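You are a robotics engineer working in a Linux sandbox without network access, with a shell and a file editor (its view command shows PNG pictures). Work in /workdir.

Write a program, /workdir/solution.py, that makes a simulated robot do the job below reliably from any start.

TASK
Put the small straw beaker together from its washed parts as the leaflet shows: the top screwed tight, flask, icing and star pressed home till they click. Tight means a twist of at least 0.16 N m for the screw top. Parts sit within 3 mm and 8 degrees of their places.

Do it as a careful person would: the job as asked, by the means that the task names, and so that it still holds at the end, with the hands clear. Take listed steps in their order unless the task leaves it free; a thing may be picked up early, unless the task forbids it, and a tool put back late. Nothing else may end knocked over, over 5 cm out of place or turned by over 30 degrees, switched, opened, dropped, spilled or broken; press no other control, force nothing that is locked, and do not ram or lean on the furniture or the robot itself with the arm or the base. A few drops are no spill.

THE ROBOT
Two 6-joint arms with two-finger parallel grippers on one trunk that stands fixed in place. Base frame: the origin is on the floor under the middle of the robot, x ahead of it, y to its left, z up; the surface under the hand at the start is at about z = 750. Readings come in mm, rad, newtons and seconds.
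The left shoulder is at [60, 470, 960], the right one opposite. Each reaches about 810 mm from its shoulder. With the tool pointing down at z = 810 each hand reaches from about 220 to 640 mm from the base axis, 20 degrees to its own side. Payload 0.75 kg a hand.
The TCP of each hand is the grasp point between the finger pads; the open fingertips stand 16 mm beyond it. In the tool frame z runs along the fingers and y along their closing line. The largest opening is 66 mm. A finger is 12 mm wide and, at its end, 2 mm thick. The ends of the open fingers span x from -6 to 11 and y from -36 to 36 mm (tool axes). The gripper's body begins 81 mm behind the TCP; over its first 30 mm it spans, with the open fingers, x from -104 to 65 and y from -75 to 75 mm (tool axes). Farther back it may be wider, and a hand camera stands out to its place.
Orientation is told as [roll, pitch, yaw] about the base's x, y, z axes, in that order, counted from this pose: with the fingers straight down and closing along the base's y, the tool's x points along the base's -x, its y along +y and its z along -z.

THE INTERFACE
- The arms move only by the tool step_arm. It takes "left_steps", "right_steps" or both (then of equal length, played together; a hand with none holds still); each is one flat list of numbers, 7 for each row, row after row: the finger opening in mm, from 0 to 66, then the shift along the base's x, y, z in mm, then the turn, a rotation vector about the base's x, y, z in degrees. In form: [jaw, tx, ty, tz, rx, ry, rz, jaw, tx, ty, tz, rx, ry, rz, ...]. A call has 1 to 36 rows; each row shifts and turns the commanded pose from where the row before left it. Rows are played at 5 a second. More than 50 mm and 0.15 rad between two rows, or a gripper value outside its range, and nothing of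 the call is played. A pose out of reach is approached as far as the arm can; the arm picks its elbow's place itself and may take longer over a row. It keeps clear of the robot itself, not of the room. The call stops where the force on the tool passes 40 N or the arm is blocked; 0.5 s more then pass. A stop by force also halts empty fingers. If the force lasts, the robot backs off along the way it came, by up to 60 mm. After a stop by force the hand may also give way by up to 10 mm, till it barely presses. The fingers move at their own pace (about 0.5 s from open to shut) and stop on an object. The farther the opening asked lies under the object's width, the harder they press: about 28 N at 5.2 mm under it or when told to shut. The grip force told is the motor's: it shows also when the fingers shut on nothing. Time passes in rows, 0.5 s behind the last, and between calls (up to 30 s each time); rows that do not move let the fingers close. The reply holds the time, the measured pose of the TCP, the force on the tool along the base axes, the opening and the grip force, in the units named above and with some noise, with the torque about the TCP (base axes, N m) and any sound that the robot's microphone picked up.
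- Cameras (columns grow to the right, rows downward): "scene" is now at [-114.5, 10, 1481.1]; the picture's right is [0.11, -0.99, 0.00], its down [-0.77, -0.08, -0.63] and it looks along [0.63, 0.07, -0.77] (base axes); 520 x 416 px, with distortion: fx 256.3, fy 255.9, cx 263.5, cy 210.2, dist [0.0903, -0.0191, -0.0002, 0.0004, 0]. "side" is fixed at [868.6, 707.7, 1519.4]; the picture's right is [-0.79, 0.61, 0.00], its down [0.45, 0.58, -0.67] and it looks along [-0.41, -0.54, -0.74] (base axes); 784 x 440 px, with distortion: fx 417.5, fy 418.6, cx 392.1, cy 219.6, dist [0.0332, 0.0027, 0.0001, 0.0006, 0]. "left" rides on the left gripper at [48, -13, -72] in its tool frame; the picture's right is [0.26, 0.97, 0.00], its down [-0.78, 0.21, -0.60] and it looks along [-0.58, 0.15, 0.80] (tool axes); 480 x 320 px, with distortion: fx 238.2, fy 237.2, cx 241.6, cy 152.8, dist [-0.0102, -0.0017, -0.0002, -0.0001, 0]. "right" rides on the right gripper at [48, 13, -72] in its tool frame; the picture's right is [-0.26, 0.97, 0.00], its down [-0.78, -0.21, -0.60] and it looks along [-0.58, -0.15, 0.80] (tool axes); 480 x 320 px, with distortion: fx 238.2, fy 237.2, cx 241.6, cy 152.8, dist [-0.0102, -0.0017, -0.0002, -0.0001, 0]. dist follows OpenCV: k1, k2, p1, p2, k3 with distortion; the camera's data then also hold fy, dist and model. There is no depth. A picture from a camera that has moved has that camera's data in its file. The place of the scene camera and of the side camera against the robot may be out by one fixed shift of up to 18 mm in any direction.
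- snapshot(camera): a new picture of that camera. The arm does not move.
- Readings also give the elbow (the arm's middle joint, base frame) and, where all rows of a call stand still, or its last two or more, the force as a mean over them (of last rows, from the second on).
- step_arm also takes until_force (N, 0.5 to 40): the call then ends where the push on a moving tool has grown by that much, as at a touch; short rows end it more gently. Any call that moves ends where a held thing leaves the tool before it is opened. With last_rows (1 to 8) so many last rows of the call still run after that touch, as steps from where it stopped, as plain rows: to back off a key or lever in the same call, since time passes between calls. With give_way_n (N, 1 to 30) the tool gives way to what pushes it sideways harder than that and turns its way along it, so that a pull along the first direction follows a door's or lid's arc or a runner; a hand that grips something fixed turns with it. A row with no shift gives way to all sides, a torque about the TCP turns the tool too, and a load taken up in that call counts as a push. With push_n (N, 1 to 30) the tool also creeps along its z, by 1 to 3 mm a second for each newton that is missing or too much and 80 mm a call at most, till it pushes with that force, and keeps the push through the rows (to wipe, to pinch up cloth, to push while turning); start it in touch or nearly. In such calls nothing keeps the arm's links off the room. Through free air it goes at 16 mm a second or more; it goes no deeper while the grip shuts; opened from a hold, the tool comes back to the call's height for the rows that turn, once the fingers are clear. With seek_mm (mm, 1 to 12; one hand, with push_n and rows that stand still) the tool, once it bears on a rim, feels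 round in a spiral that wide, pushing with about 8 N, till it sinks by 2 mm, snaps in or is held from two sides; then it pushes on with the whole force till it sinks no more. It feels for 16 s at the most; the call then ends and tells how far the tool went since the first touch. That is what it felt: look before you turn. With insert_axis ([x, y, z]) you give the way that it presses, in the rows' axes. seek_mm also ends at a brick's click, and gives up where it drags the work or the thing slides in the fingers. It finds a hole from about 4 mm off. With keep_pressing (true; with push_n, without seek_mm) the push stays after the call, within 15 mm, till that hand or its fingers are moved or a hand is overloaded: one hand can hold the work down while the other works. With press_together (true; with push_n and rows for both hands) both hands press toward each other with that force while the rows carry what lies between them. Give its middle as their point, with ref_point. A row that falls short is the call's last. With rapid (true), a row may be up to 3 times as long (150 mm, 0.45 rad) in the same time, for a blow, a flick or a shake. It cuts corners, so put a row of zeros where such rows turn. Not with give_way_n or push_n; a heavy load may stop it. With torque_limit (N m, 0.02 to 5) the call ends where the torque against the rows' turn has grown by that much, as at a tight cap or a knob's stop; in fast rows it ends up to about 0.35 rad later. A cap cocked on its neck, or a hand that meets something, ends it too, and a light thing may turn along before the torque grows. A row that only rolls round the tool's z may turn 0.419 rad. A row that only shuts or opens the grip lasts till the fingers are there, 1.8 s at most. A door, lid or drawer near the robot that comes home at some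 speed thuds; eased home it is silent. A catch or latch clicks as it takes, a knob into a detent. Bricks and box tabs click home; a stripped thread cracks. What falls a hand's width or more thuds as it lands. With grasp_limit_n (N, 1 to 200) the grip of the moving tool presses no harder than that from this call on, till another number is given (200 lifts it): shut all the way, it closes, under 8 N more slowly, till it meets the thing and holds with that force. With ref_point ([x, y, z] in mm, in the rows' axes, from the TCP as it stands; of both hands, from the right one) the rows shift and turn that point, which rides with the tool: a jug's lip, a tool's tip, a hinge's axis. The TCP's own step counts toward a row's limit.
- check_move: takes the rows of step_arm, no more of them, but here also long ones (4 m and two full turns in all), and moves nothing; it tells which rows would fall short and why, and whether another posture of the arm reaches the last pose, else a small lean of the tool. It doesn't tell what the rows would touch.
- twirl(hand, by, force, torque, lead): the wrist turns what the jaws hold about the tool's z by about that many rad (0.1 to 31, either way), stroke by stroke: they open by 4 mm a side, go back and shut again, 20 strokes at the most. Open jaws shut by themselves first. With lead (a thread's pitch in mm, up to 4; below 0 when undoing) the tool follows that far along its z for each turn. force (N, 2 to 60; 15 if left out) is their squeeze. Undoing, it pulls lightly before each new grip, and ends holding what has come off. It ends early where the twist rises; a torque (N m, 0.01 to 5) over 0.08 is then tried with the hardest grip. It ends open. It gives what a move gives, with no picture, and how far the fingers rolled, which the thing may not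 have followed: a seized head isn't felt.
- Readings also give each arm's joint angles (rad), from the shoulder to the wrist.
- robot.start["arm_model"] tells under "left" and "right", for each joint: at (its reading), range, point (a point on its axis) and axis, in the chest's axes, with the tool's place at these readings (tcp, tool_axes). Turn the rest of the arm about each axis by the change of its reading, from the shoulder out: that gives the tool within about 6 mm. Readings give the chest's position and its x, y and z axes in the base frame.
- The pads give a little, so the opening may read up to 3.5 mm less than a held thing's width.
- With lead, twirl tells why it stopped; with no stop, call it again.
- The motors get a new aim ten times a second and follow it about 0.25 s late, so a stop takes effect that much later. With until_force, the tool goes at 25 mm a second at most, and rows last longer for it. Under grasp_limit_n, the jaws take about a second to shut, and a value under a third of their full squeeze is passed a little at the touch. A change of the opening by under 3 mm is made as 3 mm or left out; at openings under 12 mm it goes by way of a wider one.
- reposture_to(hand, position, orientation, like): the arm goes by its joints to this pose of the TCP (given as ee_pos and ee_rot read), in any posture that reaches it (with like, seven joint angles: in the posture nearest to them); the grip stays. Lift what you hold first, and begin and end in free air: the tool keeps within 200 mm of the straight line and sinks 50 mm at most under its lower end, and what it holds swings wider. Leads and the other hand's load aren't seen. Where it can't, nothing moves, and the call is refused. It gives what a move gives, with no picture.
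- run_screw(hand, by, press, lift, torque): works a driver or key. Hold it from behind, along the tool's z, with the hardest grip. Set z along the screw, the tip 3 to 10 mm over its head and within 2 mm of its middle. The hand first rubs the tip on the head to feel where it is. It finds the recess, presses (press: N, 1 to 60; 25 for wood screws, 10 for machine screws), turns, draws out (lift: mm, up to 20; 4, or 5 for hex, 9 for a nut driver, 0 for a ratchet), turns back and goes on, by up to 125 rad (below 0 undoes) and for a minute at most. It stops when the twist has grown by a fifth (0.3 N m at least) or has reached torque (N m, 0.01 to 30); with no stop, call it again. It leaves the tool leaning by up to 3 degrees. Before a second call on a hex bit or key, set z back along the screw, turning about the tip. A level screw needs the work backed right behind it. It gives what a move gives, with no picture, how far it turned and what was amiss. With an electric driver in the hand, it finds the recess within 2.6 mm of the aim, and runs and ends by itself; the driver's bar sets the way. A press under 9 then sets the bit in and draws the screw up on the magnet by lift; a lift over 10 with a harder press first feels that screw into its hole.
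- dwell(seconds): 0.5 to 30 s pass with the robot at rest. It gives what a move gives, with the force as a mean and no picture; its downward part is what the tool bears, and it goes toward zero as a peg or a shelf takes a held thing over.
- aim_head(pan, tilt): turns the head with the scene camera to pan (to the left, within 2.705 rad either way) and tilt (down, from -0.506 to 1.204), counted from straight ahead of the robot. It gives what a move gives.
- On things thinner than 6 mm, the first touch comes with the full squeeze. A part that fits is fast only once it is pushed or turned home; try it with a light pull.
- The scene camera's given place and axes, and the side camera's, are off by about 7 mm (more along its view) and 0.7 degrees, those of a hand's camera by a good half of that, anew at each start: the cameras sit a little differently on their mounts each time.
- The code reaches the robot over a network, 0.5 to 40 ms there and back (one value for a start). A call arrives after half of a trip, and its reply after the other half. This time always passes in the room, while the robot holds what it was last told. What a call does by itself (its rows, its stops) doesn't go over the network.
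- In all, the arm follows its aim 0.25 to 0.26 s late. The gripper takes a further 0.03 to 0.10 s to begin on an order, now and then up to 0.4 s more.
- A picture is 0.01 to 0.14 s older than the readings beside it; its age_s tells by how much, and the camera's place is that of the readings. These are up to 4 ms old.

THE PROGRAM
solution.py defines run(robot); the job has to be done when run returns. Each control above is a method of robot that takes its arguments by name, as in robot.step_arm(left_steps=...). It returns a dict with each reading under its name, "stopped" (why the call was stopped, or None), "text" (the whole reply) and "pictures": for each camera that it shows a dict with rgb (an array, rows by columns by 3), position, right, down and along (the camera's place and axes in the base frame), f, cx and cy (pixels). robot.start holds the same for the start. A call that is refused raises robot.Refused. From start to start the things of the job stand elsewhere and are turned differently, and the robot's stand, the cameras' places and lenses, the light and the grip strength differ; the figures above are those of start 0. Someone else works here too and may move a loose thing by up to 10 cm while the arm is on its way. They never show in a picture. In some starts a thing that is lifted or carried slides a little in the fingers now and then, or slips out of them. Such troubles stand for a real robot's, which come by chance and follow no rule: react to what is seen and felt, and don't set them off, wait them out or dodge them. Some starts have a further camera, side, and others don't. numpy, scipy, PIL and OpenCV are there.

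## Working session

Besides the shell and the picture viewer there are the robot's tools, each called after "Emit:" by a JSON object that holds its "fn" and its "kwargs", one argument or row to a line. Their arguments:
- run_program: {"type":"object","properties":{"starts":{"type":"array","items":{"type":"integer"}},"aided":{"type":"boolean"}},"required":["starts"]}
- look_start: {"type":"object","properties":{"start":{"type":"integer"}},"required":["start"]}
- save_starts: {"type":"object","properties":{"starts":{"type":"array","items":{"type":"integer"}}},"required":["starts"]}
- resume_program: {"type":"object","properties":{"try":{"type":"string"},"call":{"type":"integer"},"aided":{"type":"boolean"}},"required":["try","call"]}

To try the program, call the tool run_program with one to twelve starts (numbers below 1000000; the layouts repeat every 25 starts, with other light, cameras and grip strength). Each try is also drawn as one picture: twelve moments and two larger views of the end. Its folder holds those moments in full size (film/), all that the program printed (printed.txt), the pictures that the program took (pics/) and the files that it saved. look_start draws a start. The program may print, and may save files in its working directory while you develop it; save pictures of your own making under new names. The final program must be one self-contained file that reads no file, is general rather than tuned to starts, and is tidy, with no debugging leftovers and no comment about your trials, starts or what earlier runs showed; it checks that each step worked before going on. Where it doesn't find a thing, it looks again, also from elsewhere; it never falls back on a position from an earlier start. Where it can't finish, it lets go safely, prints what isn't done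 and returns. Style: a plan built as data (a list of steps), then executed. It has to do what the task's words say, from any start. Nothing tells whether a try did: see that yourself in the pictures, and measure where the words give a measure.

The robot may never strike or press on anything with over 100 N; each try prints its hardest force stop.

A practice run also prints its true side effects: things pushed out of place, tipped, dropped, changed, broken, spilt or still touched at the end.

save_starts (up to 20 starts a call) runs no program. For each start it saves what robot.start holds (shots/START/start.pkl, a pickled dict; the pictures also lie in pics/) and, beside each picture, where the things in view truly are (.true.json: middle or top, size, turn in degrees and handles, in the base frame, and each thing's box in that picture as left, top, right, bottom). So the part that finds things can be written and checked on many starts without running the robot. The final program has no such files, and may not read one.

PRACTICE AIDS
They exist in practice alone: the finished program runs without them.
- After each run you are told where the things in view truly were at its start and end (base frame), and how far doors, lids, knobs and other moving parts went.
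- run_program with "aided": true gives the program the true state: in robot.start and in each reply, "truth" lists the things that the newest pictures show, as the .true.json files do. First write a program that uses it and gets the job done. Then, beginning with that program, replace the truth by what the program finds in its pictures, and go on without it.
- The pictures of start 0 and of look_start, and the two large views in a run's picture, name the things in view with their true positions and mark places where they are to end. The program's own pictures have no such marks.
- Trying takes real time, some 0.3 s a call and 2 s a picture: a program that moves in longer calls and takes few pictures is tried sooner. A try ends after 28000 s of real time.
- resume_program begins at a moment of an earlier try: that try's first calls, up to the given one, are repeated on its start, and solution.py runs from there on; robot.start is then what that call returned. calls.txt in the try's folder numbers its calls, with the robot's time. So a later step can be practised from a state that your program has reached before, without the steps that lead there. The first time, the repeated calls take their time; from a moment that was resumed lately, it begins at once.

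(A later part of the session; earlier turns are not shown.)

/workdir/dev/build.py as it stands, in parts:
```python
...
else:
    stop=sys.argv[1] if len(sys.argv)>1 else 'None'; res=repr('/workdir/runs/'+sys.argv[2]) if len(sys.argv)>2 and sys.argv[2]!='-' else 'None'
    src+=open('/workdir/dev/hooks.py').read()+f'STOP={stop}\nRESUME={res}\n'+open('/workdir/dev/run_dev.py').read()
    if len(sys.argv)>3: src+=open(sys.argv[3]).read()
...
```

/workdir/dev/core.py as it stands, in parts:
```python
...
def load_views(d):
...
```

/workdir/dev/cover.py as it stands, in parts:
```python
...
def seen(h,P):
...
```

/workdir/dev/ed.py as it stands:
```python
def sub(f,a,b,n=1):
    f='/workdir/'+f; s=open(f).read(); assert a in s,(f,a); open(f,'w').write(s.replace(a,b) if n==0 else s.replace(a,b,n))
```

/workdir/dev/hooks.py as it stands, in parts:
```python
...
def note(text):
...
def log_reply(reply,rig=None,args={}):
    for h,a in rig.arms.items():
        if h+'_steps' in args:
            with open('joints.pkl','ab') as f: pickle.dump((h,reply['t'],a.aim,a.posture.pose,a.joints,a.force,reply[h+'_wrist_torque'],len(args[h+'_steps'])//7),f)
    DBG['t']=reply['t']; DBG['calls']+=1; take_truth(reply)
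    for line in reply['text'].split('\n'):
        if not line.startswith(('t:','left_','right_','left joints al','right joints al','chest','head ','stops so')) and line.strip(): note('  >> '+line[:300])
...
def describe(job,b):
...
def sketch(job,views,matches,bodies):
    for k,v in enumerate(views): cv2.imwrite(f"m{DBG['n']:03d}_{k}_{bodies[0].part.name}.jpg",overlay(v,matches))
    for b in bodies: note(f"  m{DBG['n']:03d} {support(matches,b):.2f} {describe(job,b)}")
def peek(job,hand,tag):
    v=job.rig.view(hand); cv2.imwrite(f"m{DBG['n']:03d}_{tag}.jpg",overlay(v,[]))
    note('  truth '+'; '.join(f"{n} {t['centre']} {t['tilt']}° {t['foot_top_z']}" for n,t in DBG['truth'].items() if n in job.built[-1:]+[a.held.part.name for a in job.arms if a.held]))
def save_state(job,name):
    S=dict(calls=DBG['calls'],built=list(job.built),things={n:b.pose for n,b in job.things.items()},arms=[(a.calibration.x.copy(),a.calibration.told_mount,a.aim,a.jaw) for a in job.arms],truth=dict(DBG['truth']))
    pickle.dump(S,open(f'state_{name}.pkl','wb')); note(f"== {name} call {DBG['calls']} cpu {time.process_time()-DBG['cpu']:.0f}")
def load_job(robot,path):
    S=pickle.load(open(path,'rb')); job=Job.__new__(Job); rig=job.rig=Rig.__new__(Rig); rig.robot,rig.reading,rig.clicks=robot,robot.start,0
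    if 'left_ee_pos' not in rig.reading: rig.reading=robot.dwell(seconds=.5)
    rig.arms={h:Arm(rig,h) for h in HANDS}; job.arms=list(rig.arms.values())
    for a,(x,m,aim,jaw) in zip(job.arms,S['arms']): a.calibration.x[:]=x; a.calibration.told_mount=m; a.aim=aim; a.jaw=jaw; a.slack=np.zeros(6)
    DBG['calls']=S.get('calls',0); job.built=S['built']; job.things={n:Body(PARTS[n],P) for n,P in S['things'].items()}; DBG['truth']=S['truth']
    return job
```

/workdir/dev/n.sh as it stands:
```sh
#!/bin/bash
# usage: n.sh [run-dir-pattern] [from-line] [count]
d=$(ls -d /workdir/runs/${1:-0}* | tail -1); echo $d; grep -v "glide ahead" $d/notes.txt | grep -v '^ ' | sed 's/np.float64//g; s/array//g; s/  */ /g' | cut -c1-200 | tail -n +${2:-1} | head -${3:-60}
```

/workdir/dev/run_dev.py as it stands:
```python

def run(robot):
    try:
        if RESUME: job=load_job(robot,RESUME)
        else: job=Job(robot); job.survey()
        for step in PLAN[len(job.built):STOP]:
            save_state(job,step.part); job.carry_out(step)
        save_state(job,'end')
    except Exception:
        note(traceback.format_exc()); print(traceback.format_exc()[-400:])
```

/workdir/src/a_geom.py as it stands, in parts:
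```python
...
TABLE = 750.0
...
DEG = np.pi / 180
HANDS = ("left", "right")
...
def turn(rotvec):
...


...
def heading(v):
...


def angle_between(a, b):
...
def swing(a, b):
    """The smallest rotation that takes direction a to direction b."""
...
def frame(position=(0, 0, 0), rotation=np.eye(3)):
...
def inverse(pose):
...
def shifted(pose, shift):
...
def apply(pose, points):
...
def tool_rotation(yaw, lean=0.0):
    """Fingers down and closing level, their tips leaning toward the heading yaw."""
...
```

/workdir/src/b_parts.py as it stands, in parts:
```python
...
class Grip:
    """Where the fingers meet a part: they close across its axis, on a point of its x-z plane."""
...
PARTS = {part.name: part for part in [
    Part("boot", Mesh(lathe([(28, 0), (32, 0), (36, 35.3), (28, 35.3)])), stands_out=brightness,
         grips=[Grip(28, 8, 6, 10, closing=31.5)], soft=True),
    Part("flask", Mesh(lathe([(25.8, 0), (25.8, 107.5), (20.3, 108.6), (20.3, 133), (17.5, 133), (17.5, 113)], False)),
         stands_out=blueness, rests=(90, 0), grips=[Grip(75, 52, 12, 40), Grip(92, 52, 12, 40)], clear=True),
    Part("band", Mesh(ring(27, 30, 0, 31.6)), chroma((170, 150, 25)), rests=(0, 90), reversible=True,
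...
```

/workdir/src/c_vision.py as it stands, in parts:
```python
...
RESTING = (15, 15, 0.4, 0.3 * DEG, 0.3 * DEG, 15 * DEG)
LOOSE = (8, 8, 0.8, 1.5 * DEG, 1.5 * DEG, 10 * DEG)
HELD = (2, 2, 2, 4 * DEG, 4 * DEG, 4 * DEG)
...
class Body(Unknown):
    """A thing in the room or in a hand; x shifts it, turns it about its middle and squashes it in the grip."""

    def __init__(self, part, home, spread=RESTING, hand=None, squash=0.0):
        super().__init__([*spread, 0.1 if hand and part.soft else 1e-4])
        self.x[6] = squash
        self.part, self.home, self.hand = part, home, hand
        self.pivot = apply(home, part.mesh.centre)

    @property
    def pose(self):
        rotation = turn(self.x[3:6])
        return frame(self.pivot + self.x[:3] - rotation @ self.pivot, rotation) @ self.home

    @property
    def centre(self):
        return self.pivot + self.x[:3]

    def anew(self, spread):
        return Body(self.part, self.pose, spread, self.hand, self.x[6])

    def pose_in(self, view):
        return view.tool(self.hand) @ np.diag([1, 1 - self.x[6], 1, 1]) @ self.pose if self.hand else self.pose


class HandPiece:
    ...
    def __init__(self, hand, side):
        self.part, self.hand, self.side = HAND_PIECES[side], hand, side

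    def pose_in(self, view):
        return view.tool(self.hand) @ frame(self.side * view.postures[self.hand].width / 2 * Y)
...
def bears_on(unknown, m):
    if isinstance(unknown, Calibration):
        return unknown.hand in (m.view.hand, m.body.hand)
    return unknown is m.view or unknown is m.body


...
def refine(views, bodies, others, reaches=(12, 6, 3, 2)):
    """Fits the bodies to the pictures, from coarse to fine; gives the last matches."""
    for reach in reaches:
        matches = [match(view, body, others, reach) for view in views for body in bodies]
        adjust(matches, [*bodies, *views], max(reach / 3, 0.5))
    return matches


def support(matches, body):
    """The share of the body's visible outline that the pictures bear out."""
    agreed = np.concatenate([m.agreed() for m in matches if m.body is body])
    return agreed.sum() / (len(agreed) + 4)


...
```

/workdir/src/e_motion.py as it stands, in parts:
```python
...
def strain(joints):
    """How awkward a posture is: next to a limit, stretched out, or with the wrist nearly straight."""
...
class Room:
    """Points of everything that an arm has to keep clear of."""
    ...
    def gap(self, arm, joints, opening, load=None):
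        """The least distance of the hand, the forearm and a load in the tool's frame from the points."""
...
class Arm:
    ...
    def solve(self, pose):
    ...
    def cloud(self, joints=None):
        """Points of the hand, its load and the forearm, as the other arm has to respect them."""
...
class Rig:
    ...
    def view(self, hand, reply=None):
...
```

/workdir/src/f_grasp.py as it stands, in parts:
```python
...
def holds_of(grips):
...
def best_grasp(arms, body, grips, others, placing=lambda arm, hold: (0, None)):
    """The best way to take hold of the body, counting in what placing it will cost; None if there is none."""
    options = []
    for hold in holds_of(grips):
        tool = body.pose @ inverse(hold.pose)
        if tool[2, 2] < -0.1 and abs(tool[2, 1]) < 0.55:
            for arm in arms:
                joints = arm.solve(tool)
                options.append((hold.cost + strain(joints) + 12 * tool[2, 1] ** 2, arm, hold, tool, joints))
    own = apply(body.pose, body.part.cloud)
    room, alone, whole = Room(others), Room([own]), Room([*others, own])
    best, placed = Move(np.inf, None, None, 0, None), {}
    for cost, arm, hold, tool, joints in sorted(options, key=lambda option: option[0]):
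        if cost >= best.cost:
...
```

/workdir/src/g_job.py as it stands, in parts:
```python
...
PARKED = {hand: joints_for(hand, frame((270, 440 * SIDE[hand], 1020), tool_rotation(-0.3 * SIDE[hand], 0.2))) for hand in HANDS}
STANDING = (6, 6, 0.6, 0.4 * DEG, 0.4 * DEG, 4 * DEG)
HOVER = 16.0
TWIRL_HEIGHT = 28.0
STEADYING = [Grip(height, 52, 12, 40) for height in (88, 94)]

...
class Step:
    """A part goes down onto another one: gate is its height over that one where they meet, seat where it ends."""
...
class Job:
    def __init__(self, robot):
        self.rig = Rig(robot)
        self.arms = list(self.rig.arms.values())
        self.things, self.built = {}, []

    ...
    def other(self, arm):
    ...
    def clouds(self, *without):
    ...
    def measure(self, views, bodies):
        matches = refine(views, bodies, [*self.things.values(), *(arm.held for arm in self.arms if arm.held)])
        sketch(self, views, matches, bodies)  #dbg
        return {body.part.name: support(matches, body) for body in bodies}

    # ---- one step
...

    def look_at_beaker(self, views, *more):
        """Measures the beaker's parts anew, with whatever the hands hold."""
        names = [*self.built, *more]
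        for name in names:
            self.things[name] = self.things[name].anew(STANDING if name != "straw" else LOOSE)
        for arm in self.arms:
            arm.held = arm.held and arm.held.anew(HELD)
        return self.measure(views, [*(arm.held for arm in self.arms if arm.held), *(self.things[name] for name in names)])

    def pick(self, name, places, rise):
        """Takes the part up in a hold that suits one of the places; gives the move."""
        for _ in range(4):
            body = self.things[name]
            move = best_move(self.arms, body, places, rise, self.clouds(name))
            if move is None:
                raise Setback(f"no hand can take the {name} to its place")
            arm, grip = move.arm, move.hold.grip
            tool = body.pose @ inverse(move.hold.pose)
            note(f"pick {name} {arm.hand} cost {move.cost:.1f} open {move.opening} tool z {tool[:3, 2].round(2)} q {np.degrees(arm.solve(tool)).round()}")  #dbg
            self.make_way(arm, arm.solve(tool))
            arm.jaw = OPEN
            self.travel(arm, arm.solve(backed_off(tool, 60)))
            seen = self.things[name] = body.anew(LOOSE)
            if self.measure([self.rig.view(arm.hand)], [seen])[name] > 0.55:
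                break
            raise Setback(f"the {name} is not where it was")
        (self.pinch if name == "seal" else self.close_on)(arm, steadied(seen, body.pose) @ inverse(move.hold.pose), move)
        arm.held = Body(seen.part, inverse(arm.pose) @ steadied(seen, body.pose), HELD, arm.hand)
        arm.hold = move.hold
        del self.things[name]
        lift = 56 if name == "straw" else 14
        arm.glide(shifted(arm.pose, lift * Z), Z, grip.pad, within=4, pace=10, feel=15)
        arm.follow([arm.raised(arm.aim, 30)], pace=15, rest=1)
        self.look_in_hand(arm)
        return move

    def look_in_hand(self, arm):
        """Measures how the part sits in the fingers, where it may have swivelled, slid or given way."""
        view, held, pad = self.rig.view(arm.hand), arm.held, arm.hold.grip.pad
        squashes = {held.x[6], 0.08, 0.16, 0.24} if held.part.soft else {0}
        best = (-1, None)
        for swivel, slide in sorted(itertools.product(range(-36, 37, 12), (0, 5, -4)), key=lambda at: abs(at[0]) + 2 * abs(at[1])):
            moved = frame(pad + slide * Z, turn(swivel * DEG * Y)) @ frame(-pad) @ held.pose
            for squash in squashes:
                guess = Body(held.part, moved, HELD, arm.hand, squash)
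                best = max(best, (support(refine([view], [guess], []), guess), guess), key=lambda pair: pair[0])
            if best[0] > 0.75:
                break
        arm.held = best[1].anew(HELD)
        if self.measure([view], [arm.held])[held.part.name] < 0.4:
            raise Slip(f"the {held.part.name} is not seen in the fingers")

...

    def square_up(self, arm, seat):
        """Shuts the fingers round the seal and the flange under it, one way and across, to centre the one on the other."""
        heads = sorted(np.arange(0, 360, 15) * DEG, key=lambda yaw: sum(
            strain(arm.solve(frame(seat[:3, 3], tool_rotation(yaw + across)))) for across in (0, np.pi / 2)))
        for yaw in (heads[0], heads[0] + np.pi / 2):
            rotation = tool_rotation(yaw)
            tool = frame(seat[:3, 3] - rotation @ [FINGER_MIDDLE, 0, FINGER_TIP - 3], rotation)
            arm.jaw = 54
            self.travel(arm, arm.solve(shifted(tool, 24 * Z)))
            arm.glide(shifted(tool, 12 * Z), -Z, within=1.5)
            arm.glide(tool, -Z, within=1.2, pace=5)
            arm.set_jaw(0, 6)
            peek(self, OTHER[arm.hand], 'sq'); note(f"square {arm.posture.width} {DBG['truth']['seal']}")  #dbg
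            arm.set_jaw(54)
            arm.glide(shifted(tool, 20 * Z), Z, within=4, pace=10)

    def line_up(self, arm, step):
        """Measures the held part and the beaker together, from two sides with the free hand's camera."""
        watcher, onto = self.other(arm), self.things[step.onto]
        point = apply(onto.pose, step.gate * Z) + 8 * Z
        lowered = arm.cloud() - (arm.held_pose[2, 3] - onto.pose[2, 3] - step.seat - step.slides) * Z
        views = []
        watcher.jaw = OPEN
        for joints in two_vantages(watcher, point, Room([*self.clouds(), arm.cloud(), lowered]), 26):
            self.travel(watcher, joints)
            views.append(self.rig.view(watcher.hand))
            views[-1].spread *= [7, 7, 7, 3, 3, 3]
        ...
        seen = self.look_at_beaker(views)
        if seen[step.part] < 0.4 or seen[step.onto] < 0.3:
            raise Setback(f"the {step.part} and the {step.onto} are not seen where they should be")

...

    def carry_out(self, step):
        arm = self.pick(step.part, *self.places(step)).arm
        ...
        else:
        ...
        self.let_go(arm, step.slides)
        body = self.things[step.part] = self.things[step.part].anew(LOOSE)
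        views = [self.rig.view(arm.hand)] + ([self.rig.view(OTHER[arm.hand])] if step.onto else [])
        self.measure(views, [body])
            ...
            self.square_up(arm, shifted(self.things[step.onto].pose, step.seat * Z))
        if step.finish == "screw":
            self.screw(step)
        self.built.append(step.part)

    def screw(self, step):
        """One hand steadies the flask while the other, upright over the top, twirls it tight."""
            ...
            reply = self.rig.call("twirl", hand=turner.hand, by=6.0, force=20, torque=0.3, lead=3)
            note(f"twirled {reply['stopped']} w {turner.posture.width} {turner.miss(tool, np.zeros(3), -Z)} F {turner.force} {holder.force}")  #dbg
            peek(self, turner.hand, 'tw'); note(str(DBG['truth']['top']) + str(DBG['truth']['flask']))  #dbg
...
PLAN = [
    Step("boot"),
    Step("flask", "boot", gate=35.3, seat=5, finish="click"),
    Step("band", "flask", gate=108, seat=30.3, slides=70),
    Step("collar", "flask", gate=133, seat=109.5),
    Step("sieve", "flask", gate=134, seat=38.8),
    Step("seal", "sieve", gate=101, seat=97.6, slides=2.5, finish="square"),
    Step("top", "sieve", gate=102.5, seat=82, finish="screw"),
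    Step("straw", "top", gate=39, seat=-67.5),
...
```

Emit:
{"fn": "resume_program", "kwargs": {
  "try": "019_start0",
  "call": 352,
  "aided": true
}}

```text
start 0: the program ran to its end; ended at 442 s after 53 calls; force stops 0; side effects: none; picture: runs/027_start0/film.png
truly, at the start (base frame, mm): striped boot middle [393.0, 200.0, 767.0], turned -32.0 degrees; grip band middle [623.0, 553.0, 766.0], turned 165.0 degrees; handle collar middle [380.0, -79.0, 782.0], turned 105.0 degrees; fruit sieve middle [532.0, 298.0, 801.0], turned 67.0 degrees; seal ring middle [523.0, -30.0, 774.0], turned -95.0 degrees; straw middle [592.0, -226.0, 828.0], turned -95.0 degrees; carrying loop middle [515.0, -123.0, 774.0], turned -95.0 degrees; small flask middle [431.0, 482.0, 776.0], turned -87.0 degrees; screw top middle [542.0, 65.0, 770.0], turned 173.0 degrees; icing dome middle [528.0, 497.0, 759.0], turned -134.0 degrees; small star cap middle [374.0, -298.0, 757.0], turned 24.0 degrees; drying board middle [555.0, -128.0, 791.0], turned -95.0 degrees
truly, at the end (base frame, mm): striped boot middle [301.0, 51.0, 767.0], turned -40.0 degrees; grip band middle [301.0, 51.0, 801.0], turned 74.0 degrees; handle collar middle [302.0, 51.0, 837.0], turned -1.0 degrees; fruit sieve middle [301.0, 51.0, 845.0], turned 29.0 degrees; seal ring middle [301.0, 50.0, 894.0], turned -86.0 degrees; straw middle [592.0, -228.0, 828.0], turned -94.0 degrees; carrying loop middle [514.0, -126.0, 774.0], turned -94.0 degrees; small flask middle [301.0, 51.0, 822.0], turned -171.0 degrees; screw top middle [542.0, 65.0, 770.0], turned 173.0 degrees; icing dome middle [528.0, 497.0, 759.0], turned -134.0 degrees; small star cap middle [374.0, -298.0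, 757.0], turned 24.0 degrees; drying board middle [554.0, -130.0, 791.0], turned -94.0 degrees
seat * Z))
    ~~~~~~~~~~~~~~^^^^^^^^^^^^^^^^^^^^^^^^^^^^^^^^^^^^^^^^^^^^^^^^^^^^^^^^^^
  File "solution.py", line 1270, in square_up
    self.travel(arm, arm.solve(shifted(tool, 24 * Z)))
    ~~~~~~~~~~~^^^^^^^^^^^^^^^^^^^^^^^^^^^^^^^^^^^^^^^
  File "solution.py", line 1131, in travel
    raise Setback(f"the {arm.hand} arm cannot reach there")
<run_path>.Setback: the right arm cannot reach there
```

```bash
cd /workdir; dev/n.sh 0 1 90 | grep -v " \(boot\|band\|collar\) at"
```

```text
/workdir/runs/027_start0
0 == seal call 352 cpu 0
0 pick seal right cost 2.2 open 27.5 tool z [ 0.22 0.45 -0.87] q [ 43. 51. 66. 14. 36. -30.]
391 m001 0.92 seal at [522.7 -28.6 771.9] tilt 0.4 d [0.6 0.1 0.2] [ 0.3 -0.3 -1.6] sq -0.00 true-est [ 0.3 -1.4 -0.3] tilt 0
401 met at 2.6 push 8.7 free 1.0
405 pinched 2.0 at ((-2.4974566183331035), ([-2.64758792, -0.82414395, 0. ]))
410 m002 0.94 seal at [520.9 -28.1 813. ] tilt 4.3 d [-0. -0. 0.] [-0.2 -0.1 -0.1] sq -0.00 true-est [ 1.9 -1.9 -0.4] tilt 5
429 m005 0.94 seal at [298.4 51.3 911.1] tilt 1.4 d [ 0.6 0.2 -0.2] [-0.5 0.2 0.8] sq -0.00 true-est [ 2.5 -1.3 0.5] tilt 2
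429 m005 0.82 flask at [299.3 50.9 754.5] tilt 0.3 d [ 0.1 -0.4 -0.1] [ 0.1 -0. 0.2] sq -0.00 true-est [ 2. -0.1 1. ] tilt 0
429 m005 0.39 sieve at [298.1 51.9 793. ] tilt 0.4 d [ 0. -1. 0.] [-0.2 -0. 0.8] sq 0.00 true-est [ 2.6 -0.8 1.5] tilt 0
436 seal attempt 0: 0.4 of 0.9 left; [-0.1 -0.1 0. ]
436 truth sieve [301.0, 51.0, 845.0] 0° [794.0, 896.0]; seal [301.0, 50.0, 896.0] 1° [893.0, 899.0]
442 m008 0.85 seal at [299.5 50.6 890.5] tilt 0.5 d [ 0.7 -1.2 -0.4] [-0.2 -0.8 1.1] sq -0.00 true-est [ 1.5 -0.6 1.1] tilt 0
442 Traceback (most recent call last):
<run_path>.Setback: the right arm cannot reach there
```

```bash
cd /workdir; cat > dev/e1.py <<'E'
from ed import sub
s=open('/workdir/src/g_job.py').read()
a=s.index('        body = self.things[step.part] = self.things[step.part].anew(LOOSE)\n        views'); b=s.index('        if step.finish == "screw":')
s=s[:a]+'''        self.look_at_beaker([self.rig.view(hand) for hand in (HANDS if step.onto else [arm.hand])], step.part)
        note(f"misfit {step.part} {np.round(self.misfit(step), 1)}")  #dbg
        if step.finish == "square" and self.misfit(step)[0] > 1.3:
            self.square_up(shifted(self.things[step.onto].pose, step.seat * Z))
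'''+s[b:]
open('/workdir/src/g_job.py','w').write(s)
sub('src/g_job.py','''    def carry_out(self, step):''','''    def misfit(self, step):
        """How far the part is over its seat and off its axis, and by how many degrees it leans."""
        onto = self.things[step.onto].pose if step.onto else frame(self.things[step.part].pose[:3, 3] * [1, 1, 0] + TABLE * Z)
        pose = inverse(onto) @ self.things[step.part].pose
        return pose[2, 3] - step.seat, np.hypot(*pose[:2, 3]), angle_between(pose[:3, 2], Z) / DEG

    def carry_out(self, step):''')
sub('src/g_job.py','''    def square_up(self, arm, seat):''','''    def square_up(self, seat):''')
sub('src/g_job.py','''        heads = sorted(np.arange(0, 360, 15) * DEG, key=lambda yaw: sum(
            strain(arm.solve(frame(seat[:3, 3], tool_rotation(yaw + across)))) for across in (0, np.pi / 2)))
        for yaw in (heads[0], heads[0] + np.pi / 2):
''','''        arm, first = min(itertools.product(self.arms, np.arange(0, 360, 15) * DEG), key=lambda way: sum(
            strain(way[0].solve(frame(seat[:3, 3] + 40 * Z, tool_rotation(way[1] + across)))) for across in (0, np.pi / 2)))
        for yaw in (first, first + np.pi / 2):
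''')
E
python dev/e1.py && python dev/build.py 7 019_start0/state_seal.pkl
```

```text
1520 lines
resume at call 352
```

Emit:
{"fn": "resume_program", "kwargs": {
  "try": "019_start0",
  "call": 352,
  "aided": true
}}

```text
start 0: the program ran to its end; ended at 497 s after 105 calls; force stops 0; side effects: sip lid is still touched; picture: runs/028_start0/film.png
truly, at the start (base frame, mm): striped boot middle [393.0, 200.0, 767.0], turned -32.0 degrees; grip band middle [623.0, 553.0, 766.0], turned 165.0 degrees; handle collar middle [380.0, -79.0, 782.0], turned 105.0 degrees; fruit sieve middle [532.0, 298.0, 801.0], turned 67.0 degrees; seal ring middle [523.0, -30.0, 774.0], turned -95.0 degrees; straw middle [592.0, -226.0, 828.0], turned -95.0 degrees; carrying loop middle [515.0, -123.0, 774.0], turned -95.0 degrees; small flask middle [431.0, 482.0, 776.0], turned -87.0 degrees; screw top middle [542.0, 65.0, 770.0], turned 173.0 degrees; icing dome middle [528.0, 497.0, 759.0], turned -134.0 degrees; small star cap middle [374.0, -298.0, 757.0], turned 24.0 degrees; drying board middle [555.0, -128.0, 791.0], turned -95.0 degrees
truly, at the end (base frame, mm): striped boot middle [301.0, 51.0, 767.0], turned -40.0 degrees; grip band middle [301.0, 51.0, 801.0], turned 74.0 degrees; handle collar middle [301.0, 51.0, 837.0], turned 0.0 degrees; fruit sieve middle [301.0, 50.0, 845.0], turned 30.0 degrees; seal ring middle [301.0, 50.0, 894.0], turned -82.0 degrees; straw middle [592.0, -227.0, 828.0], turned -94.0 degrees; carrying loop middle [515.0, -125.0, 774.0], turned -94.0 degrees; small flask middle [301.0, 51.0, 822.0], turned -171.0 degrees; screw top middle [300.0, 47.0, 930.0], turned 149.0 degrees; icing dome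 middle [528.0, 497.0, 759.0], turned -134.0 degrees; small star cap middle [374.0, -298.0, 757.0], turned 24.0 degrees; drying board middle [554.0, -129.0, 791.0], turned -94.0 degrees
^^^^^^
  File "solution.py", line 1356, in carry_out
    seated = self.insert(arm, step)
  File "solution.py", line 1308, in insert
    self.line_up(arm, step)
    ~~~~~~~~~~~~^^^^^^^^^^^
  File "solution.py", line 1292, in line_up
    raise Setback(f"the {step.part} and the {step.onto} are not seen where they should be")
<run_path>.Setback: the top and the sieve are not seen where they should be
```

```bash
cd /workdir; dev/n.sh 0 1 120 | grep -v " \(boot\|band\|collar\) at"
```

```text
/workdir/runs/028_start0
0 == seal call 352 cpu 0
0 pick seal right cost 2.2 open 27.5 tool z [ 0.22 0.45 -0.87] q [ 43. 51. 66. 14. 36. -30.]
392 m001 0.93 seal at [522.7 -28.7 772.2] tilt 0.2 d [ 0.5 -0.1 0.5] [ 0.2 -0.1 -0.8] sq 0.00 true-est [ 0.3 -1.3 -0.6] tilt 0
409 met at 2.2 push 10.7 free 6.5
413 pinched 2.0 at ((-2.5652472383285385), ([-3.82535119, -1.60061834, 0. ]))
418 m002 0.95 seal at [522.5 -30.6 812.4] tilt 2.4 d [-0.1 -0.1 0.2] [ 0.3 -0. 0.3] sq -0.00 true-est [ 2.4 -1.4 -0.8] tilt 3
438 m005 0.94 seal at [297.5 51.6 910.8] tilt 0.9 d [ 0.6 0.1 -0. ] [-0.4 0.1 0.5] sq -0.00 true-est [ 3.5 -1.6 -0.2] tilt 2
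438 m005 0.77 flask at [300.2 51. 754.6] tilt 0.4 d [ 0.9 -0.2 -0. ] [ 0. -0.1 0.7] sq -0.00 true-est [ 1.2 -0.2 0.9] tilt 0
438 m005 0.44 sieve at [298.2 51.8 792.8] tilt 0.4 d [ 0.2 -1.1 -0.2] [-0.2 0.1 0.6] sq 0.00 true-est [ 2.4 -0.7 1.7] tilt 0
448 seal attempt 0: -0.9 of 0.9 left; [-0.6 -0.2 0. ]
448 truth sieve [302.0, 50.0, 845.0] 0° [794.0, 896.0]; seal [302.0, 50.0, 894.0] 2° [891.0, 898.0]
454 m008 0.73 flask at [300.9 50.4 754.6] tilt 0.4 d [ 0.7 -0.7 0. ] [ 0. -0. 0.] sq 0.00 true-est [0.5 0.5 0.9] tilt 0
454 m008 0.33 sieve at [297.3 49.8 792.8] tilt 0.4 d [-1. -2.1 -0. ] [ 0.2 -0.1 -0. ] sq 0.00 true-est [3.4 0.4 1.7] tilt 0
454 m008 0.81 seal at [299.1 51. 889.8] tilt 0.3 d [-0.4 -0.8 0.3] [-0. -0.1 -0.1] sq -0.00 true-est [ 1.9 -1. 1.8] tilt 0
454 misfit seal [-0.5 2.1 0.3]
454 == top call 421 cpu 6
454 pick top left cost 1.7 open 66.0 tool z [ 0.27 -0.21 -0.94] q [40. 56. 57. 1. 46. 2.]
464 m009 0.86 top at [540.5 67.7 750.7] tilt 0.9 d [-0.6 0.7 0.7] [ 0.8 -0.1 2.4] sq -0.00 true-est [ 1.5 -2.4 -0.2] tilt 0
476 shut 53.5 force 18.4 at ((0.5624549685607652), ([-2.42396565, -0.41827969, -0.37672816]))
480 m010 0.78 top at [542.4 68.3 793. ] tilt 0.9 d [ 0. 0. -0.] [-0.2 0. -0.7] sq 0.00 true-est [ 2.4 -2. -0.5] tilt 0
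497 m013 0.74 top at [296.5 48.1 909. ] tilt 0.3 d [-0. -0. 0.1] [-0. -0.2 0.2] sq -0.00 true-est [ 3.5 -1.2 1.5] tilt 1
497 m013 0.67 flask at [300. 51.1 754.6] tilt 0.4 d [-0.9 0.6 0. ] [ 0.1 -0. 0.2] sq -0.00 true-est [ 1.4 -0.1 0.9] tilt 0
497 m013 0.02 sieve at [298.4 50.4 792.8] tilt 0.4 d [1.1 0.6 0. ] [-0. 0. -0.] sq 0.00 true-est [ 2.3 -0.2 1.7] tilt 0
497 m013 0.59 seal at [298. 50.7 890.7] tilt 0.3 d [-1.1 -0.3 0.9] [-0.1 0. 0.1] sq -0.00 true-est [ 3. -0.7 0.9] tilt 0
497 Traceback (most recent call last):
<run_path>.Setback: the top and the sieve are not seen where they should be
```

```bash
cd /workdir; cat > dev/e1.py <<'E'
from ed import sub
sub('src/c_vision.py','''    """A thing in the room or in a hand; x shifts it, turns it about its middle and squashes it in the grip."""

    def __init__(self, part, home, spread=RESTING, hand=None, squash=0.0):
        super().__init__([*spread, 0.1 if hand and part.soft else 1e-4])
        self.x[6] = squash
        self.part, self.home, self.hand = part, home, hand
''','''    """A thing in the room, in a hand or on a base; x shifts it, turns it about its middle and squashes it in the grip."""

    def __init__(self, part, home, spread=RESTING, hand=None, squash=0.0, base=None):
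        super().__init__([*spread, 0.1 if hand and part.soft else 1e-4])
        self.x[6] = squash
        self.part, self.home, self.hand, self.base = part, home, hand, base
''')
sub('src/c_vision.py','''        return frame(self.pivot + self.x[:3] - rotation @ self.pivot, rotation) @ self.home

    @property
    def centre(self):
        return self.pivot + self.x[:3]
''','''        pose = frame(self.pivot + self.x[:3] - rotation @ self.pivot, rotation) @ self.home
        return self.base.pose @ pose if self.base else pose

    @property
    def centre(self):
        return apply(self.pose, self.part.mesh.centre)
''')
sub('src/c_vision.py','''HAND_PIECES[side], hand, side
''','''HAND_PIECES[side], hand, side
        self.base = None
''')
sub('src/c_vision.py','return unknown is m.view or unknown is m.body','return unknown is m.view or unknown is m.body or unknown is m.body.base')
sub('src/c_vision.py','''def support(matches, body):
    """The share of the body's visible outline that the pictures bear out."""
    agreed = np.concatenate([m.agreed() for m in matches if m.body is body])
''','''def support(matches, *bodies):
    """The share of the bodies' visible outline that the pictures bear out."""
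    agreed = np.concatenate([m.agreed() for m in matches if m.body in bodies])
''')
sub('src/g_job.py','STANDING = (6, 6, 0.6, 0.4 * DEG, 0.4 * DEG, 4 * DEG)','STANDING = (6, 6, 1.0, 0.7 * DEG, 0.7 * DEG, 0.1 * DEG)\nSEATED = (0.4, 0.4, 0.4, 0.2 * DEG, 0.2 * DEG, 4 * DEG)\nFRESH = (3, 3, 4, 3 * DEG, 3 * DEG, 6 * DEG)')
sub('src/g_job.py','self.things, self.built = {}, []','self.things, self.built = {}, {}')
s=open('/workdir/src/g_job.py').read()
a=s.index('    def look_at_beaker'); b=s.index('    def pick(')
s=s[:a]+'''    def look_at_beaker(self, views, *fresh):
        """Measures the beaker as a whole, with parts just put on it and whatever the hands hold."""
        before = self.things["boot"].pose
        boot = Body(PARTS["boot"], frame(before[:3, 3] * [1, 1, 0] + TABLE * Z), STANDING)
        for name in fresh:
            self.things[name] = Body(PARTS[name], inverse(frame(before[:3, 3], swing(Z, before[:3, 2]))) @ self.things[name].pose,
                                     FRESH, base=boot)
        for name, height in self.built.items():
            seat = frame(height * Z, turn(heading(self.things[name].pose[:, 0]) * Z))
            self.things[name] = Body(PARTS[name], seat, SEATED, base=boot)
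        self.things["boot"] = boot
        for arm in self.arms:
            arm.held = arm.held and arm.held.anew(HELD)
        beaker = [self.things[name] for name in self.built]
        others = [*(arm.held for arm in self.arms if arm.held), *(self.things[name] for name in fresh)]
        matches = self.measure(views, [*others, *beaker])
        return {"beaker": beaker and support(matches, *beaker), **{body.part.name: support(matches, body) for body in others}}

'''+s[b:]
open('/workdir/src/g_job.py','w').write(s)
sub('src/g_job.py','''        return {body.part.name: support(matches, body) for body in bodies}
''','''        return matches
''')
sub('src/g_job.py','if self.measure([self.rig.view(arm.hand)], [seen])[name] > 0.55:','if support(self.measure([self.rig.view(arm.hand)], [seen]), seen) > 0.55:')
sub('src/g_job.py','if self.measure([view], [arm.held])[held.part.name] < 0.4:','if support(self.measure([view], [arm.held]), arm.held) < 0.4:')
sub('src/g_job.py','if seen[step.part] < 0.4 or seen[step.onto] < 0.3:','if seen[step.part] < 0.4 or seen["beaker"] < 0.4:')
sub('src/g_job.py','self.built.append(step.part)','self.built[step.part] = self.built.get(step.onto, 0) + step.seat')
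sub('src/g_job.py','Step("top", "sieve", gate=102.5, seat=82, finish="screw")','Step("top", "flask", gate=141.3, seat=120, finish="screw")')
sub('dev/hooks.py',"built=list(job.built)","built=dict(job.built)")
sub('dev/hooks.py',"job.built=S['built'];","job.built={}\n    for st in PLAN[:len(S['built'])]: job.built[st.part]=job.built.get(st.onto,0)+st.seat\n    pass;")
sub('dev/hooks.py',"job.built[-1:]","list(job.built)[-1:]")
sub('dev/hooks.py',"    for b in bodies: note(","    for b in [b for b in bodies if b.part.name not in list(job.built)[1:-1]]: note(")
sub('dev/hooks.py',"""{describe(job,b)}")""","""{describe(job,b)}")\n    if len(bodies)>2: note('  parts '+' '.join(f"{b.part.name} {support(matches,b):.2f} {b.x[:3].round(1)}" for b in bodies if b.part.name in list(job.built)[1:]))""")
E
python dev/e1.py && python dev/build.py 7 028_start0/state_top.pkl
```

```text
1536 lines
resume at call 421
```

Emit:
{"fn": "resume_program", "kwargs": {
  "try": "028_start0",
  "call": 421,
  "aided": true
}}

```text
start 0: the program ran to its end; ended at 510 s after 55 calls; force stops 0; side effects: none; picture: runs/029_start0/film.png
truly, at the start (base frame, mm): striped boot middle [393.0, 200.0, 767.0], turned -32.0 degrees; grip band middle [623.0, 553.0, 766.0], turned 165.0 degrees; handle collar middle [380.0, -79.0, 782.0], turned 105.0 degrees; fruit sieve middle [532.0, 298.0, 801.0], turned 67.0 degrees; seal ring middle [523.0, -30.0, 774.0], turned -95.0 degrees; straw middle [592.0, -226.0, 828.0], turned -95.0 degrees; carrying loop middle [515.0, -123.0, 774.0], turned -95.0 degrees; small flask middle [431.0, 482.0, 776.0], turned -87.0 degrees; screw top middle [542.0, 65.0, 770.0], turned 173.0 degrees; icing dome middle [528.0, 497.0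, 759.0], turned -134.0 degrees; small star cap middle [374.0, -298.0, 757.0], turned 24.0 degrees; drying board middle [555.0, -128.0, 791.0], turned -95.0 degrees
truly, at the end (base frame, mm): striped boot middle [300.0, 50.0, 767.0], turned -40.0 degrees; grip band middle [300.0, 51.0, 801.0], turned 74.0 degrees; handle collar middle [300.0, 50.0, 837.0], turned 0.0 degrees; fruit sieve middle [300.0, 50.0, 845.0], turned 30.0 degrees; seal ring middle [300.0, 50.0, 894.0], turned -82.0 degrees; straw middle [592.0, -227.0, 828.0], turned -94.0 degrees; carrying loop middle [515.0, -125.0, 774.0], turned -94.0 degrees; small flask middle [300.0, 50.0, 822.0], turned -171.0 degrees; screw top middle [300.0, 50.0, 899.0], turned 151.0 degrees; icing dome middle [528.0, 497.0, 759.0], turned -134.0 degrees; small star cap middle [374.0, -298.0, 757.0], turned 24.0 degrees; drying board middle [554.0, -129.0, 791.0], turned -94.0 degrees
ine 1533, in run
    save_state(job,step.part); job.carry_out(step)
                               ~~~~~~~~~~~~~^^^^^^
  File "solution.py", line 1379, in carry_out
    self.screw(step)
    ~~~~~~~~~~^^^^^^
  File "solution.py", line 1395, in screw
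    raise Setback("the hands cannot get at the top and the flask together")
<run_path>.Setback: the hands cannot get at the top and the flask together
```

```bash
cd /workdir; dev/n.sh 0 1 120
```

```text
/workdir/runs/029_start0
0 == top call 421 cpu 0
0 pick top left cost 1.7 open 66.0 tool z [ 0.27 -0.21 -0.94] q [40. 56. 57. 1. 46. 2.]
463 m001 0.88 top at [540.6 67.8 750.8] tilt 1.0 d [-0.6 0.8 0.8] [ 0.9 -0.3 1.2] sq 0.00 true-est [ 1.5 -2.4 -0.3] tilt 0
474 shut 53.5 force 18.5 at ((-2.408284084163271), ([ 0.42513283, -0.47186254, 0.13907104]))
478 m002 0.78 top at [539.2 68.3 790.2] tilt 1.4 d [-0. -0. -0.] [-0.2 -0. -0.4] sq -0.00 true-est [ 2.4 -1.9 -0.7] tilt 1
493 m005 0.84 top at [299.4 51. 909.5] tilt 0.4 d [ 0. -0.1 -0. ] [-0.1 -0. -0.4] sq -0.00 true-est [ 3.4 -0.9 1. ] tilt 0
493 m005 0.76 boot at [299.9 52.1 750. ] tilt 0.5 d [ 0.2 0.5 -0. ] [ 0.3 -0.4 -0. ] sq 0.00 true-est [ 1.2 -1. -0.6] tilt 0
493 m005 0.61 seal at [298.8 51.2 891.3] tilt 0.5 d [-0.2 -0.2 -0.1] [ 0. -0. -0.] sq -0.00 true-est [ 2.3 -1.2 0.3] tilt 0
493 parts flask 0.70 [0. 0.1 0. ] band 0.47 [-0. 0.1 -0.1] collar 0.86 [0.2 0.1 0.4] sieve 0.02 [-0. -0. -0.] seal 0.61 [-0.2 -0.2 -0.1]
504 met at 5.0 push 8.8 free 0.4
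504 top attempt 0: 4.2 of 21.3 left; [-1.5 2.6 0. ]
504 truth seal [303.0, 47.0, 895.0] 1° [892.0, 898.0]; top [304.0, 47.0, 900.0] 2° [879.0, 920.0]
510 m008 0.86 top at [297.8 51.7 878.4] tilt 0.8 d [-2. 2.9 -0.6] [ 1.5 -0.2 -3. ] sq -0.00 true-est [ 2.2 -1.5 1.1] tilt 0
510 m008 0.48 boot at [298.8 51.4 749.8] tilt 0.2 d [-1.2 -0.8 -0.2] [ 0.2 -0.2 -0. ] sq -0.00 true-est [ 1.3 -1.3 -0.4] tilt 0
510 m008 0.00 seal at [298.4 50.9 891.2] tilt 0.2 d [0. 0. 0.] [0. 0. 0.] sq 0.00 true-est [ 1.6 -0.9 0.4] tilt 1
510 parts flask 0.84 [-0. 0. 0.] band 0.60 [-0. -0.1 -0.1] collar 0.92 [0. 0.1 0.2] sieve 0.00 [0. 0. 0.] seal 0.00 [0. 0. 0.]
510 misfit top [3.7 0.9 0.6]
510 Traceback (most recent call last):
<run_path>.Setback: the hands cannot get at the top and the flask together
```

```bash
cd /workdir; cat > dev/t1.py <<'E'
from core import *
exec(open('/workdir/dev/hooks.py').read())
class R: pass
def offline(run,name):
    V=load_views(run); r=R(); r.start=V[-1][2]; r.Refused=Exception
    return load_job(r,f'/workdir/runs/{run}/state_{name}.pkl')
if __name__=='__main__':
    job=offline('029_start0','top'); flask=job.things['flask']; job.things['top']=Body(PARTS['top'],shifted(flask.pose,124*Z)); top=job.things['top']
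    for turner in job.arms:
        tools = [frame(apply(top.pose, TWIRL_HEIGHT * Z), tool_rotation(yaw * DEG)) for yaw in range(0, 360, 10)]
        tool = min(tools, key=lambda tool: strain(turner.solve(tool)))
        print(turner.hand,strain(turner.solve(tool)),strain(turner.solve(shifted(tool,50*Z))))
        if strain(turner.solve(tool))==np.inf: continue
        sweep = [turner.cloud(turner.solve(tool) + roll * np.eye(6)[5]) for roll in np.linspace(-3, 3, 9)]
        h=job.other(turner); out=[]
        for hold in holds_of(STEADYING):
            t=flask.pose@inverse(hold.pose); q=h.solve(t)
            if strain(q)<np.inf and t[2,2]>-.5 and t[2,2]<.1:
                out.append((round(t[2,2],2),round(heading(t[:3,2])/DEG),hold.grip.height,round(strain(q),1),round(Room(job.clouds('flask')).gap(h,q,62),1),round(Room(sweep).gap(h,q,62),1),np.degrees(q).round()))
        for o in sorted(out,key=lambda o:-min(o[4],o[5]))[:25]: print(*o)
E
python dev/t1.py
```

```text
left 0.13754603466914975 0.15277887915435703
-0.0 93 88 1.7 6.5 5.7 [  53.   49.  103.  132.   68. -159.]
-0.0 83 88 2.9 5.3 6.0 [  57.   48.  108.  148.   67. -166.]
-0.0 103 88 1.4 3.6 5.5 [  50.   52.   96.  118.   70. -151.]
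-0.0 93 94 1.7 0.9 2.5 [  53.   48.  104.  132.   68. -158.]
-0.0 83 94 2.8 -0.1 2.8 [  57.   47.  109.  147.   66. -166.]
-0.0 103 94 1.4 -1.5 2.3 [  50.   51.   97.  117.   70. -150.]
-0.0 113 88 1.3 -1.7 6.2 [  47.   55.   88.  105.   74. -142.]
-0.18 113 88 0.8 -4.2 -4.2 [48. 51. 89. 98. 66. 42.]
-0.18 103 88 0.9 -4.3 -4.3 [ 50.  47.  98. 111.  60.  34.]
-0.18 93 88 1.0 -4.4 -4.4 [ 53.  45. 105. 127.  56.  26.]
-0.0 113 94 1.3 -4.5 3.2 [  47.   54.   88.  105.   74. -142.]
-0.18 83 88 1.3 -4.6 -4.6 [ 57.  43. 110. 144.  54.  17.]
-0.18 83 94 1.3 0.6 -4.6 [ 57.  42. 110. 144.  54.  17.]
-0.17 73 88 2.1 -4.7 -4.7 [ 62.  42. 112. 163.  53.   8.]
-0.17 73 94 2.0 -2.9 -5.1 [ 62.  41. 113. 163.  52.   9.]
-0.18 93 94 1.0 1.6 -5.3 [ 53.  44. 105. 127.  56.  26.]
-0.18 103 94 0.8 -1.2 -5.3 [ 50.  47.  98. 111.  60.  35.]
-0.18 113 94 0.8 -4.6 -5.7 [48. 50. 89. 98. 65. 43.]
-0.34 73 88 1.8 -1.8 -6.0 [ 63.  37. 112. 160.  38.  11.]
-0.34 83 88 1.2 3.0 -6.0 [ 58.  38. 109. 138.  40.  23.]
-0.34 93 88 0.9 5.0 -6.0 [ 54.  40. 104. 119.  44.  34.]
-0.35 103 88 0.7 0.0 -6.0 [ 51.  43.  98. 102.  50.  43.]
-0.35 113 88 0.7 -5.1 -6.0 [49. 47. 90. 89. 57. 51.]
-0.49 3 88 0.7 -0.3 -6.0 [ 84.  50.  73. -72.  66. 118.]
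-0.5 13 88 0.7 1.3 -6.0 [ 83.  45.  83. -79.  56. 120.]
right 1.4389811063689941 inf
0.0 -97 88 2.2 5.2 6.7 [  39.   45.  118.  122.   80. -165.]
0.0 -107 88 1.4 1.0 8.1 [  37.   47.  111.  109.   82. -158.]
0.0 -97 94 2.1 -0.2 3.6 [  39.   44.  119.  122.   80. -164.]
0.0 -107 94 1.4 -3.0 5.4 [  37.   46.  111.  109.   81. -158.]
-0.17 -107 94 0.7 -3.1 -4.1 [ 37.  41. 113. 105.  71.  26.]
-0.18 -157 88 3.0 -4.2 -4.2 [ 39.  64.  60.  66. 106.  50.]
-0.0 -117 88 1.2 -4.4 6.9 [  36.   50.  102.   99.   85. -152.]
-0.17 -77 94 1.4 -2.0 -4.5 [ 49.  35. 131. 151.  67.   8.]
-0.17 -107 88 0.7 -4.8 -4.8 [ 37.  42. 112. 105.  71.  26.]
-0.17 -97 94 0.8 0.2 -4.8 [ 40.  38. 120. 118.  68.  20.]
-0.17 -97 88 0.9 -4.9 -4.9 [ 40.  39. 120. 119.  69.  19.]
-0.17 -87 94 1.0 1.0 -4.9 [ 44.  36. 126. 134.  67.  13.]
-0.17 -87 88 1.1 -5.0 -5.0 [ 44.  38. 126. 134.  67.  13.]
-0.17 -117 88 0.6 -5.1 -4.7 [ 36.  45. 104.  93.  76.  32.]
-0.17 -77 88 1.4 -5.1 -5.1 [ 49.  36. 130. 151.  68.   7.]
-0.18 -157 94 2.5 1.8 -5.6 [ 39.  63.  60.  66. 106.  51.]
-0.35 -157 88 1.1 3.3 -6.0 [ 39.  58.  64.  59. 100.  50.]
-0.35 -147 88 0.7 -6.0 -6.0 [38. 53. 76. 64. 90. 48.]
-0.34 -107 88 0.6 -2.2 -6.0 [ 38.  36. 113.  99.  61.  33.]
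-0.34 -97 88 0.8 2.6 -6.0 [ 41.  33. 120. 113.  57.  26.]
-0.34 -87 88 1.0 4.1 -6.0 [ 45.  31. 126. 130.  54.  19.]
-0.34 -77 88 1.3 -0.6 -6.0 [ 50.  30. 130. 148.  52.  12.]
-0.34 -67 88 3.2 -5.3 -6.0 [ 56.  29. 133. 167.  51.   5.]
-0.5 -107 88 0.5 -5.6 -6.0 [ 40.  31. 113.  90.  52.  43.]
-0.5 -97 88 0.7 -0.5 -6.0 [ 43.  28. 119. 104.  45.  37.]
```

```bash
cd /workdir; cat > dev/e1.py <<'E'
from ed import sub
sub('src/f_grasp.py','if tool[2, 2] < -0.1 and','if tool[2, 2] < 0.05 and')
sub('src/g_job.py','STEADYING = [Grip(height, 52, 12, 40) for height in (88, 94)]','STEADYING = [Grip(height, 52, 12, 40) for height in (80, 86)]')
sub('src/g_job.py','''            self.screw(step)
''','''            save_state(self, "screw")  #dbg
            self.screw(step)
''')
sub('src/g_job.py','seat=120, finish="screw"','seat=121, finish="screw"')
sub('dev/hooks.py',"h,reply['t'],a.aim","h,reply['t'],a.aim")
sub('src/g_job.py','''F {turner.force} {holder.force}")''','''F {turner.force} {holder.force} q {np.degrees(turner.joints).round()} T {reply[turner.hand + '_wrist_torque']}")''')
E
python dev/e1.py && python dev/build.py 7 028_start0/state_top.pkl
```

```text
1537 lines
resume at call 421
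```

Emit:
{"fn": "resume_program", "kwargs": {
  "try": "028_start0",
  "call": 421,
  "aided": true
}}

```text
start 0: the program ran to its end; ended at 662 s after 150 calls; force stops 0; side effects: none; picture: runs/030_start0/film.png
truly, at the start (base frame, mm): striped boot middle [393.0, 200.0, 767.0], turned -32.0 degrees; grip band middle [623.0, 553.0, 766.0], turned 165.0 degrees; handle collar middle [380.0, -79.0, 782.0], turned 105.0 degrees; fruit sieve middle [532.0, 298.0, 801.0], turned 67.0 degrees; seal ring middle [523.0, -30.0, 774.0], turned -95.0 degrees; straw middle [592.0, -226.0, 828.0], turned -95.0 degrees; carrying loop middle [515.0, -123.0, 774.0], turned -95.0 degrees; small flask middle [431.0, 482.0, 776.0], turned -87.0 degrees; screw top middle [542.0, 65.0, 770.0], turned 173.0 degrees; icing dome middle [528.0, 497.0, 759.0], turned -134.0 degrees; small star cap middle [374.0, -298.0, 757.0], turned 24.0 degrees; drying board middle [555.0, -128.0, 791.0], turned -95.0 degrees
truly, at the end (base frame, mm): striped boot middle [303.0, 48.0, 767.0], turned -39.0 degrees; grip band middle [303.0, 49.0, 801.0], turned 76.0 degrees; handle collar middle [303.0, 48.0, 837.0], turned 2.0 degrees; fruit sieve middle [303.0, 49.0, 845.0], turned 30.0 degrees; seal ring middle [304.0, 48.0, 894.0], turned -82.0 degrees; straw middle [592.0, -227.0, 828.0], turned -94.0 degrees; carrying loop middle [515.0, -125.0, 774.0], turned -94.0 degrees; small flask middle [303.0, 48.0, 822.0], turned -169.0 degrees; screw top middle [303.0, 48.0, 893.0], turned 156.0 degrees; icing dome middle [528.0, 497.0, 759.0], turned -134.0 degrees; small star cap middle [374.0, -298.0, 757.0], turned 24.0 degrees; drying board middle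 [554.0, -129.0, 791.0], turned -94.0 degrees
```

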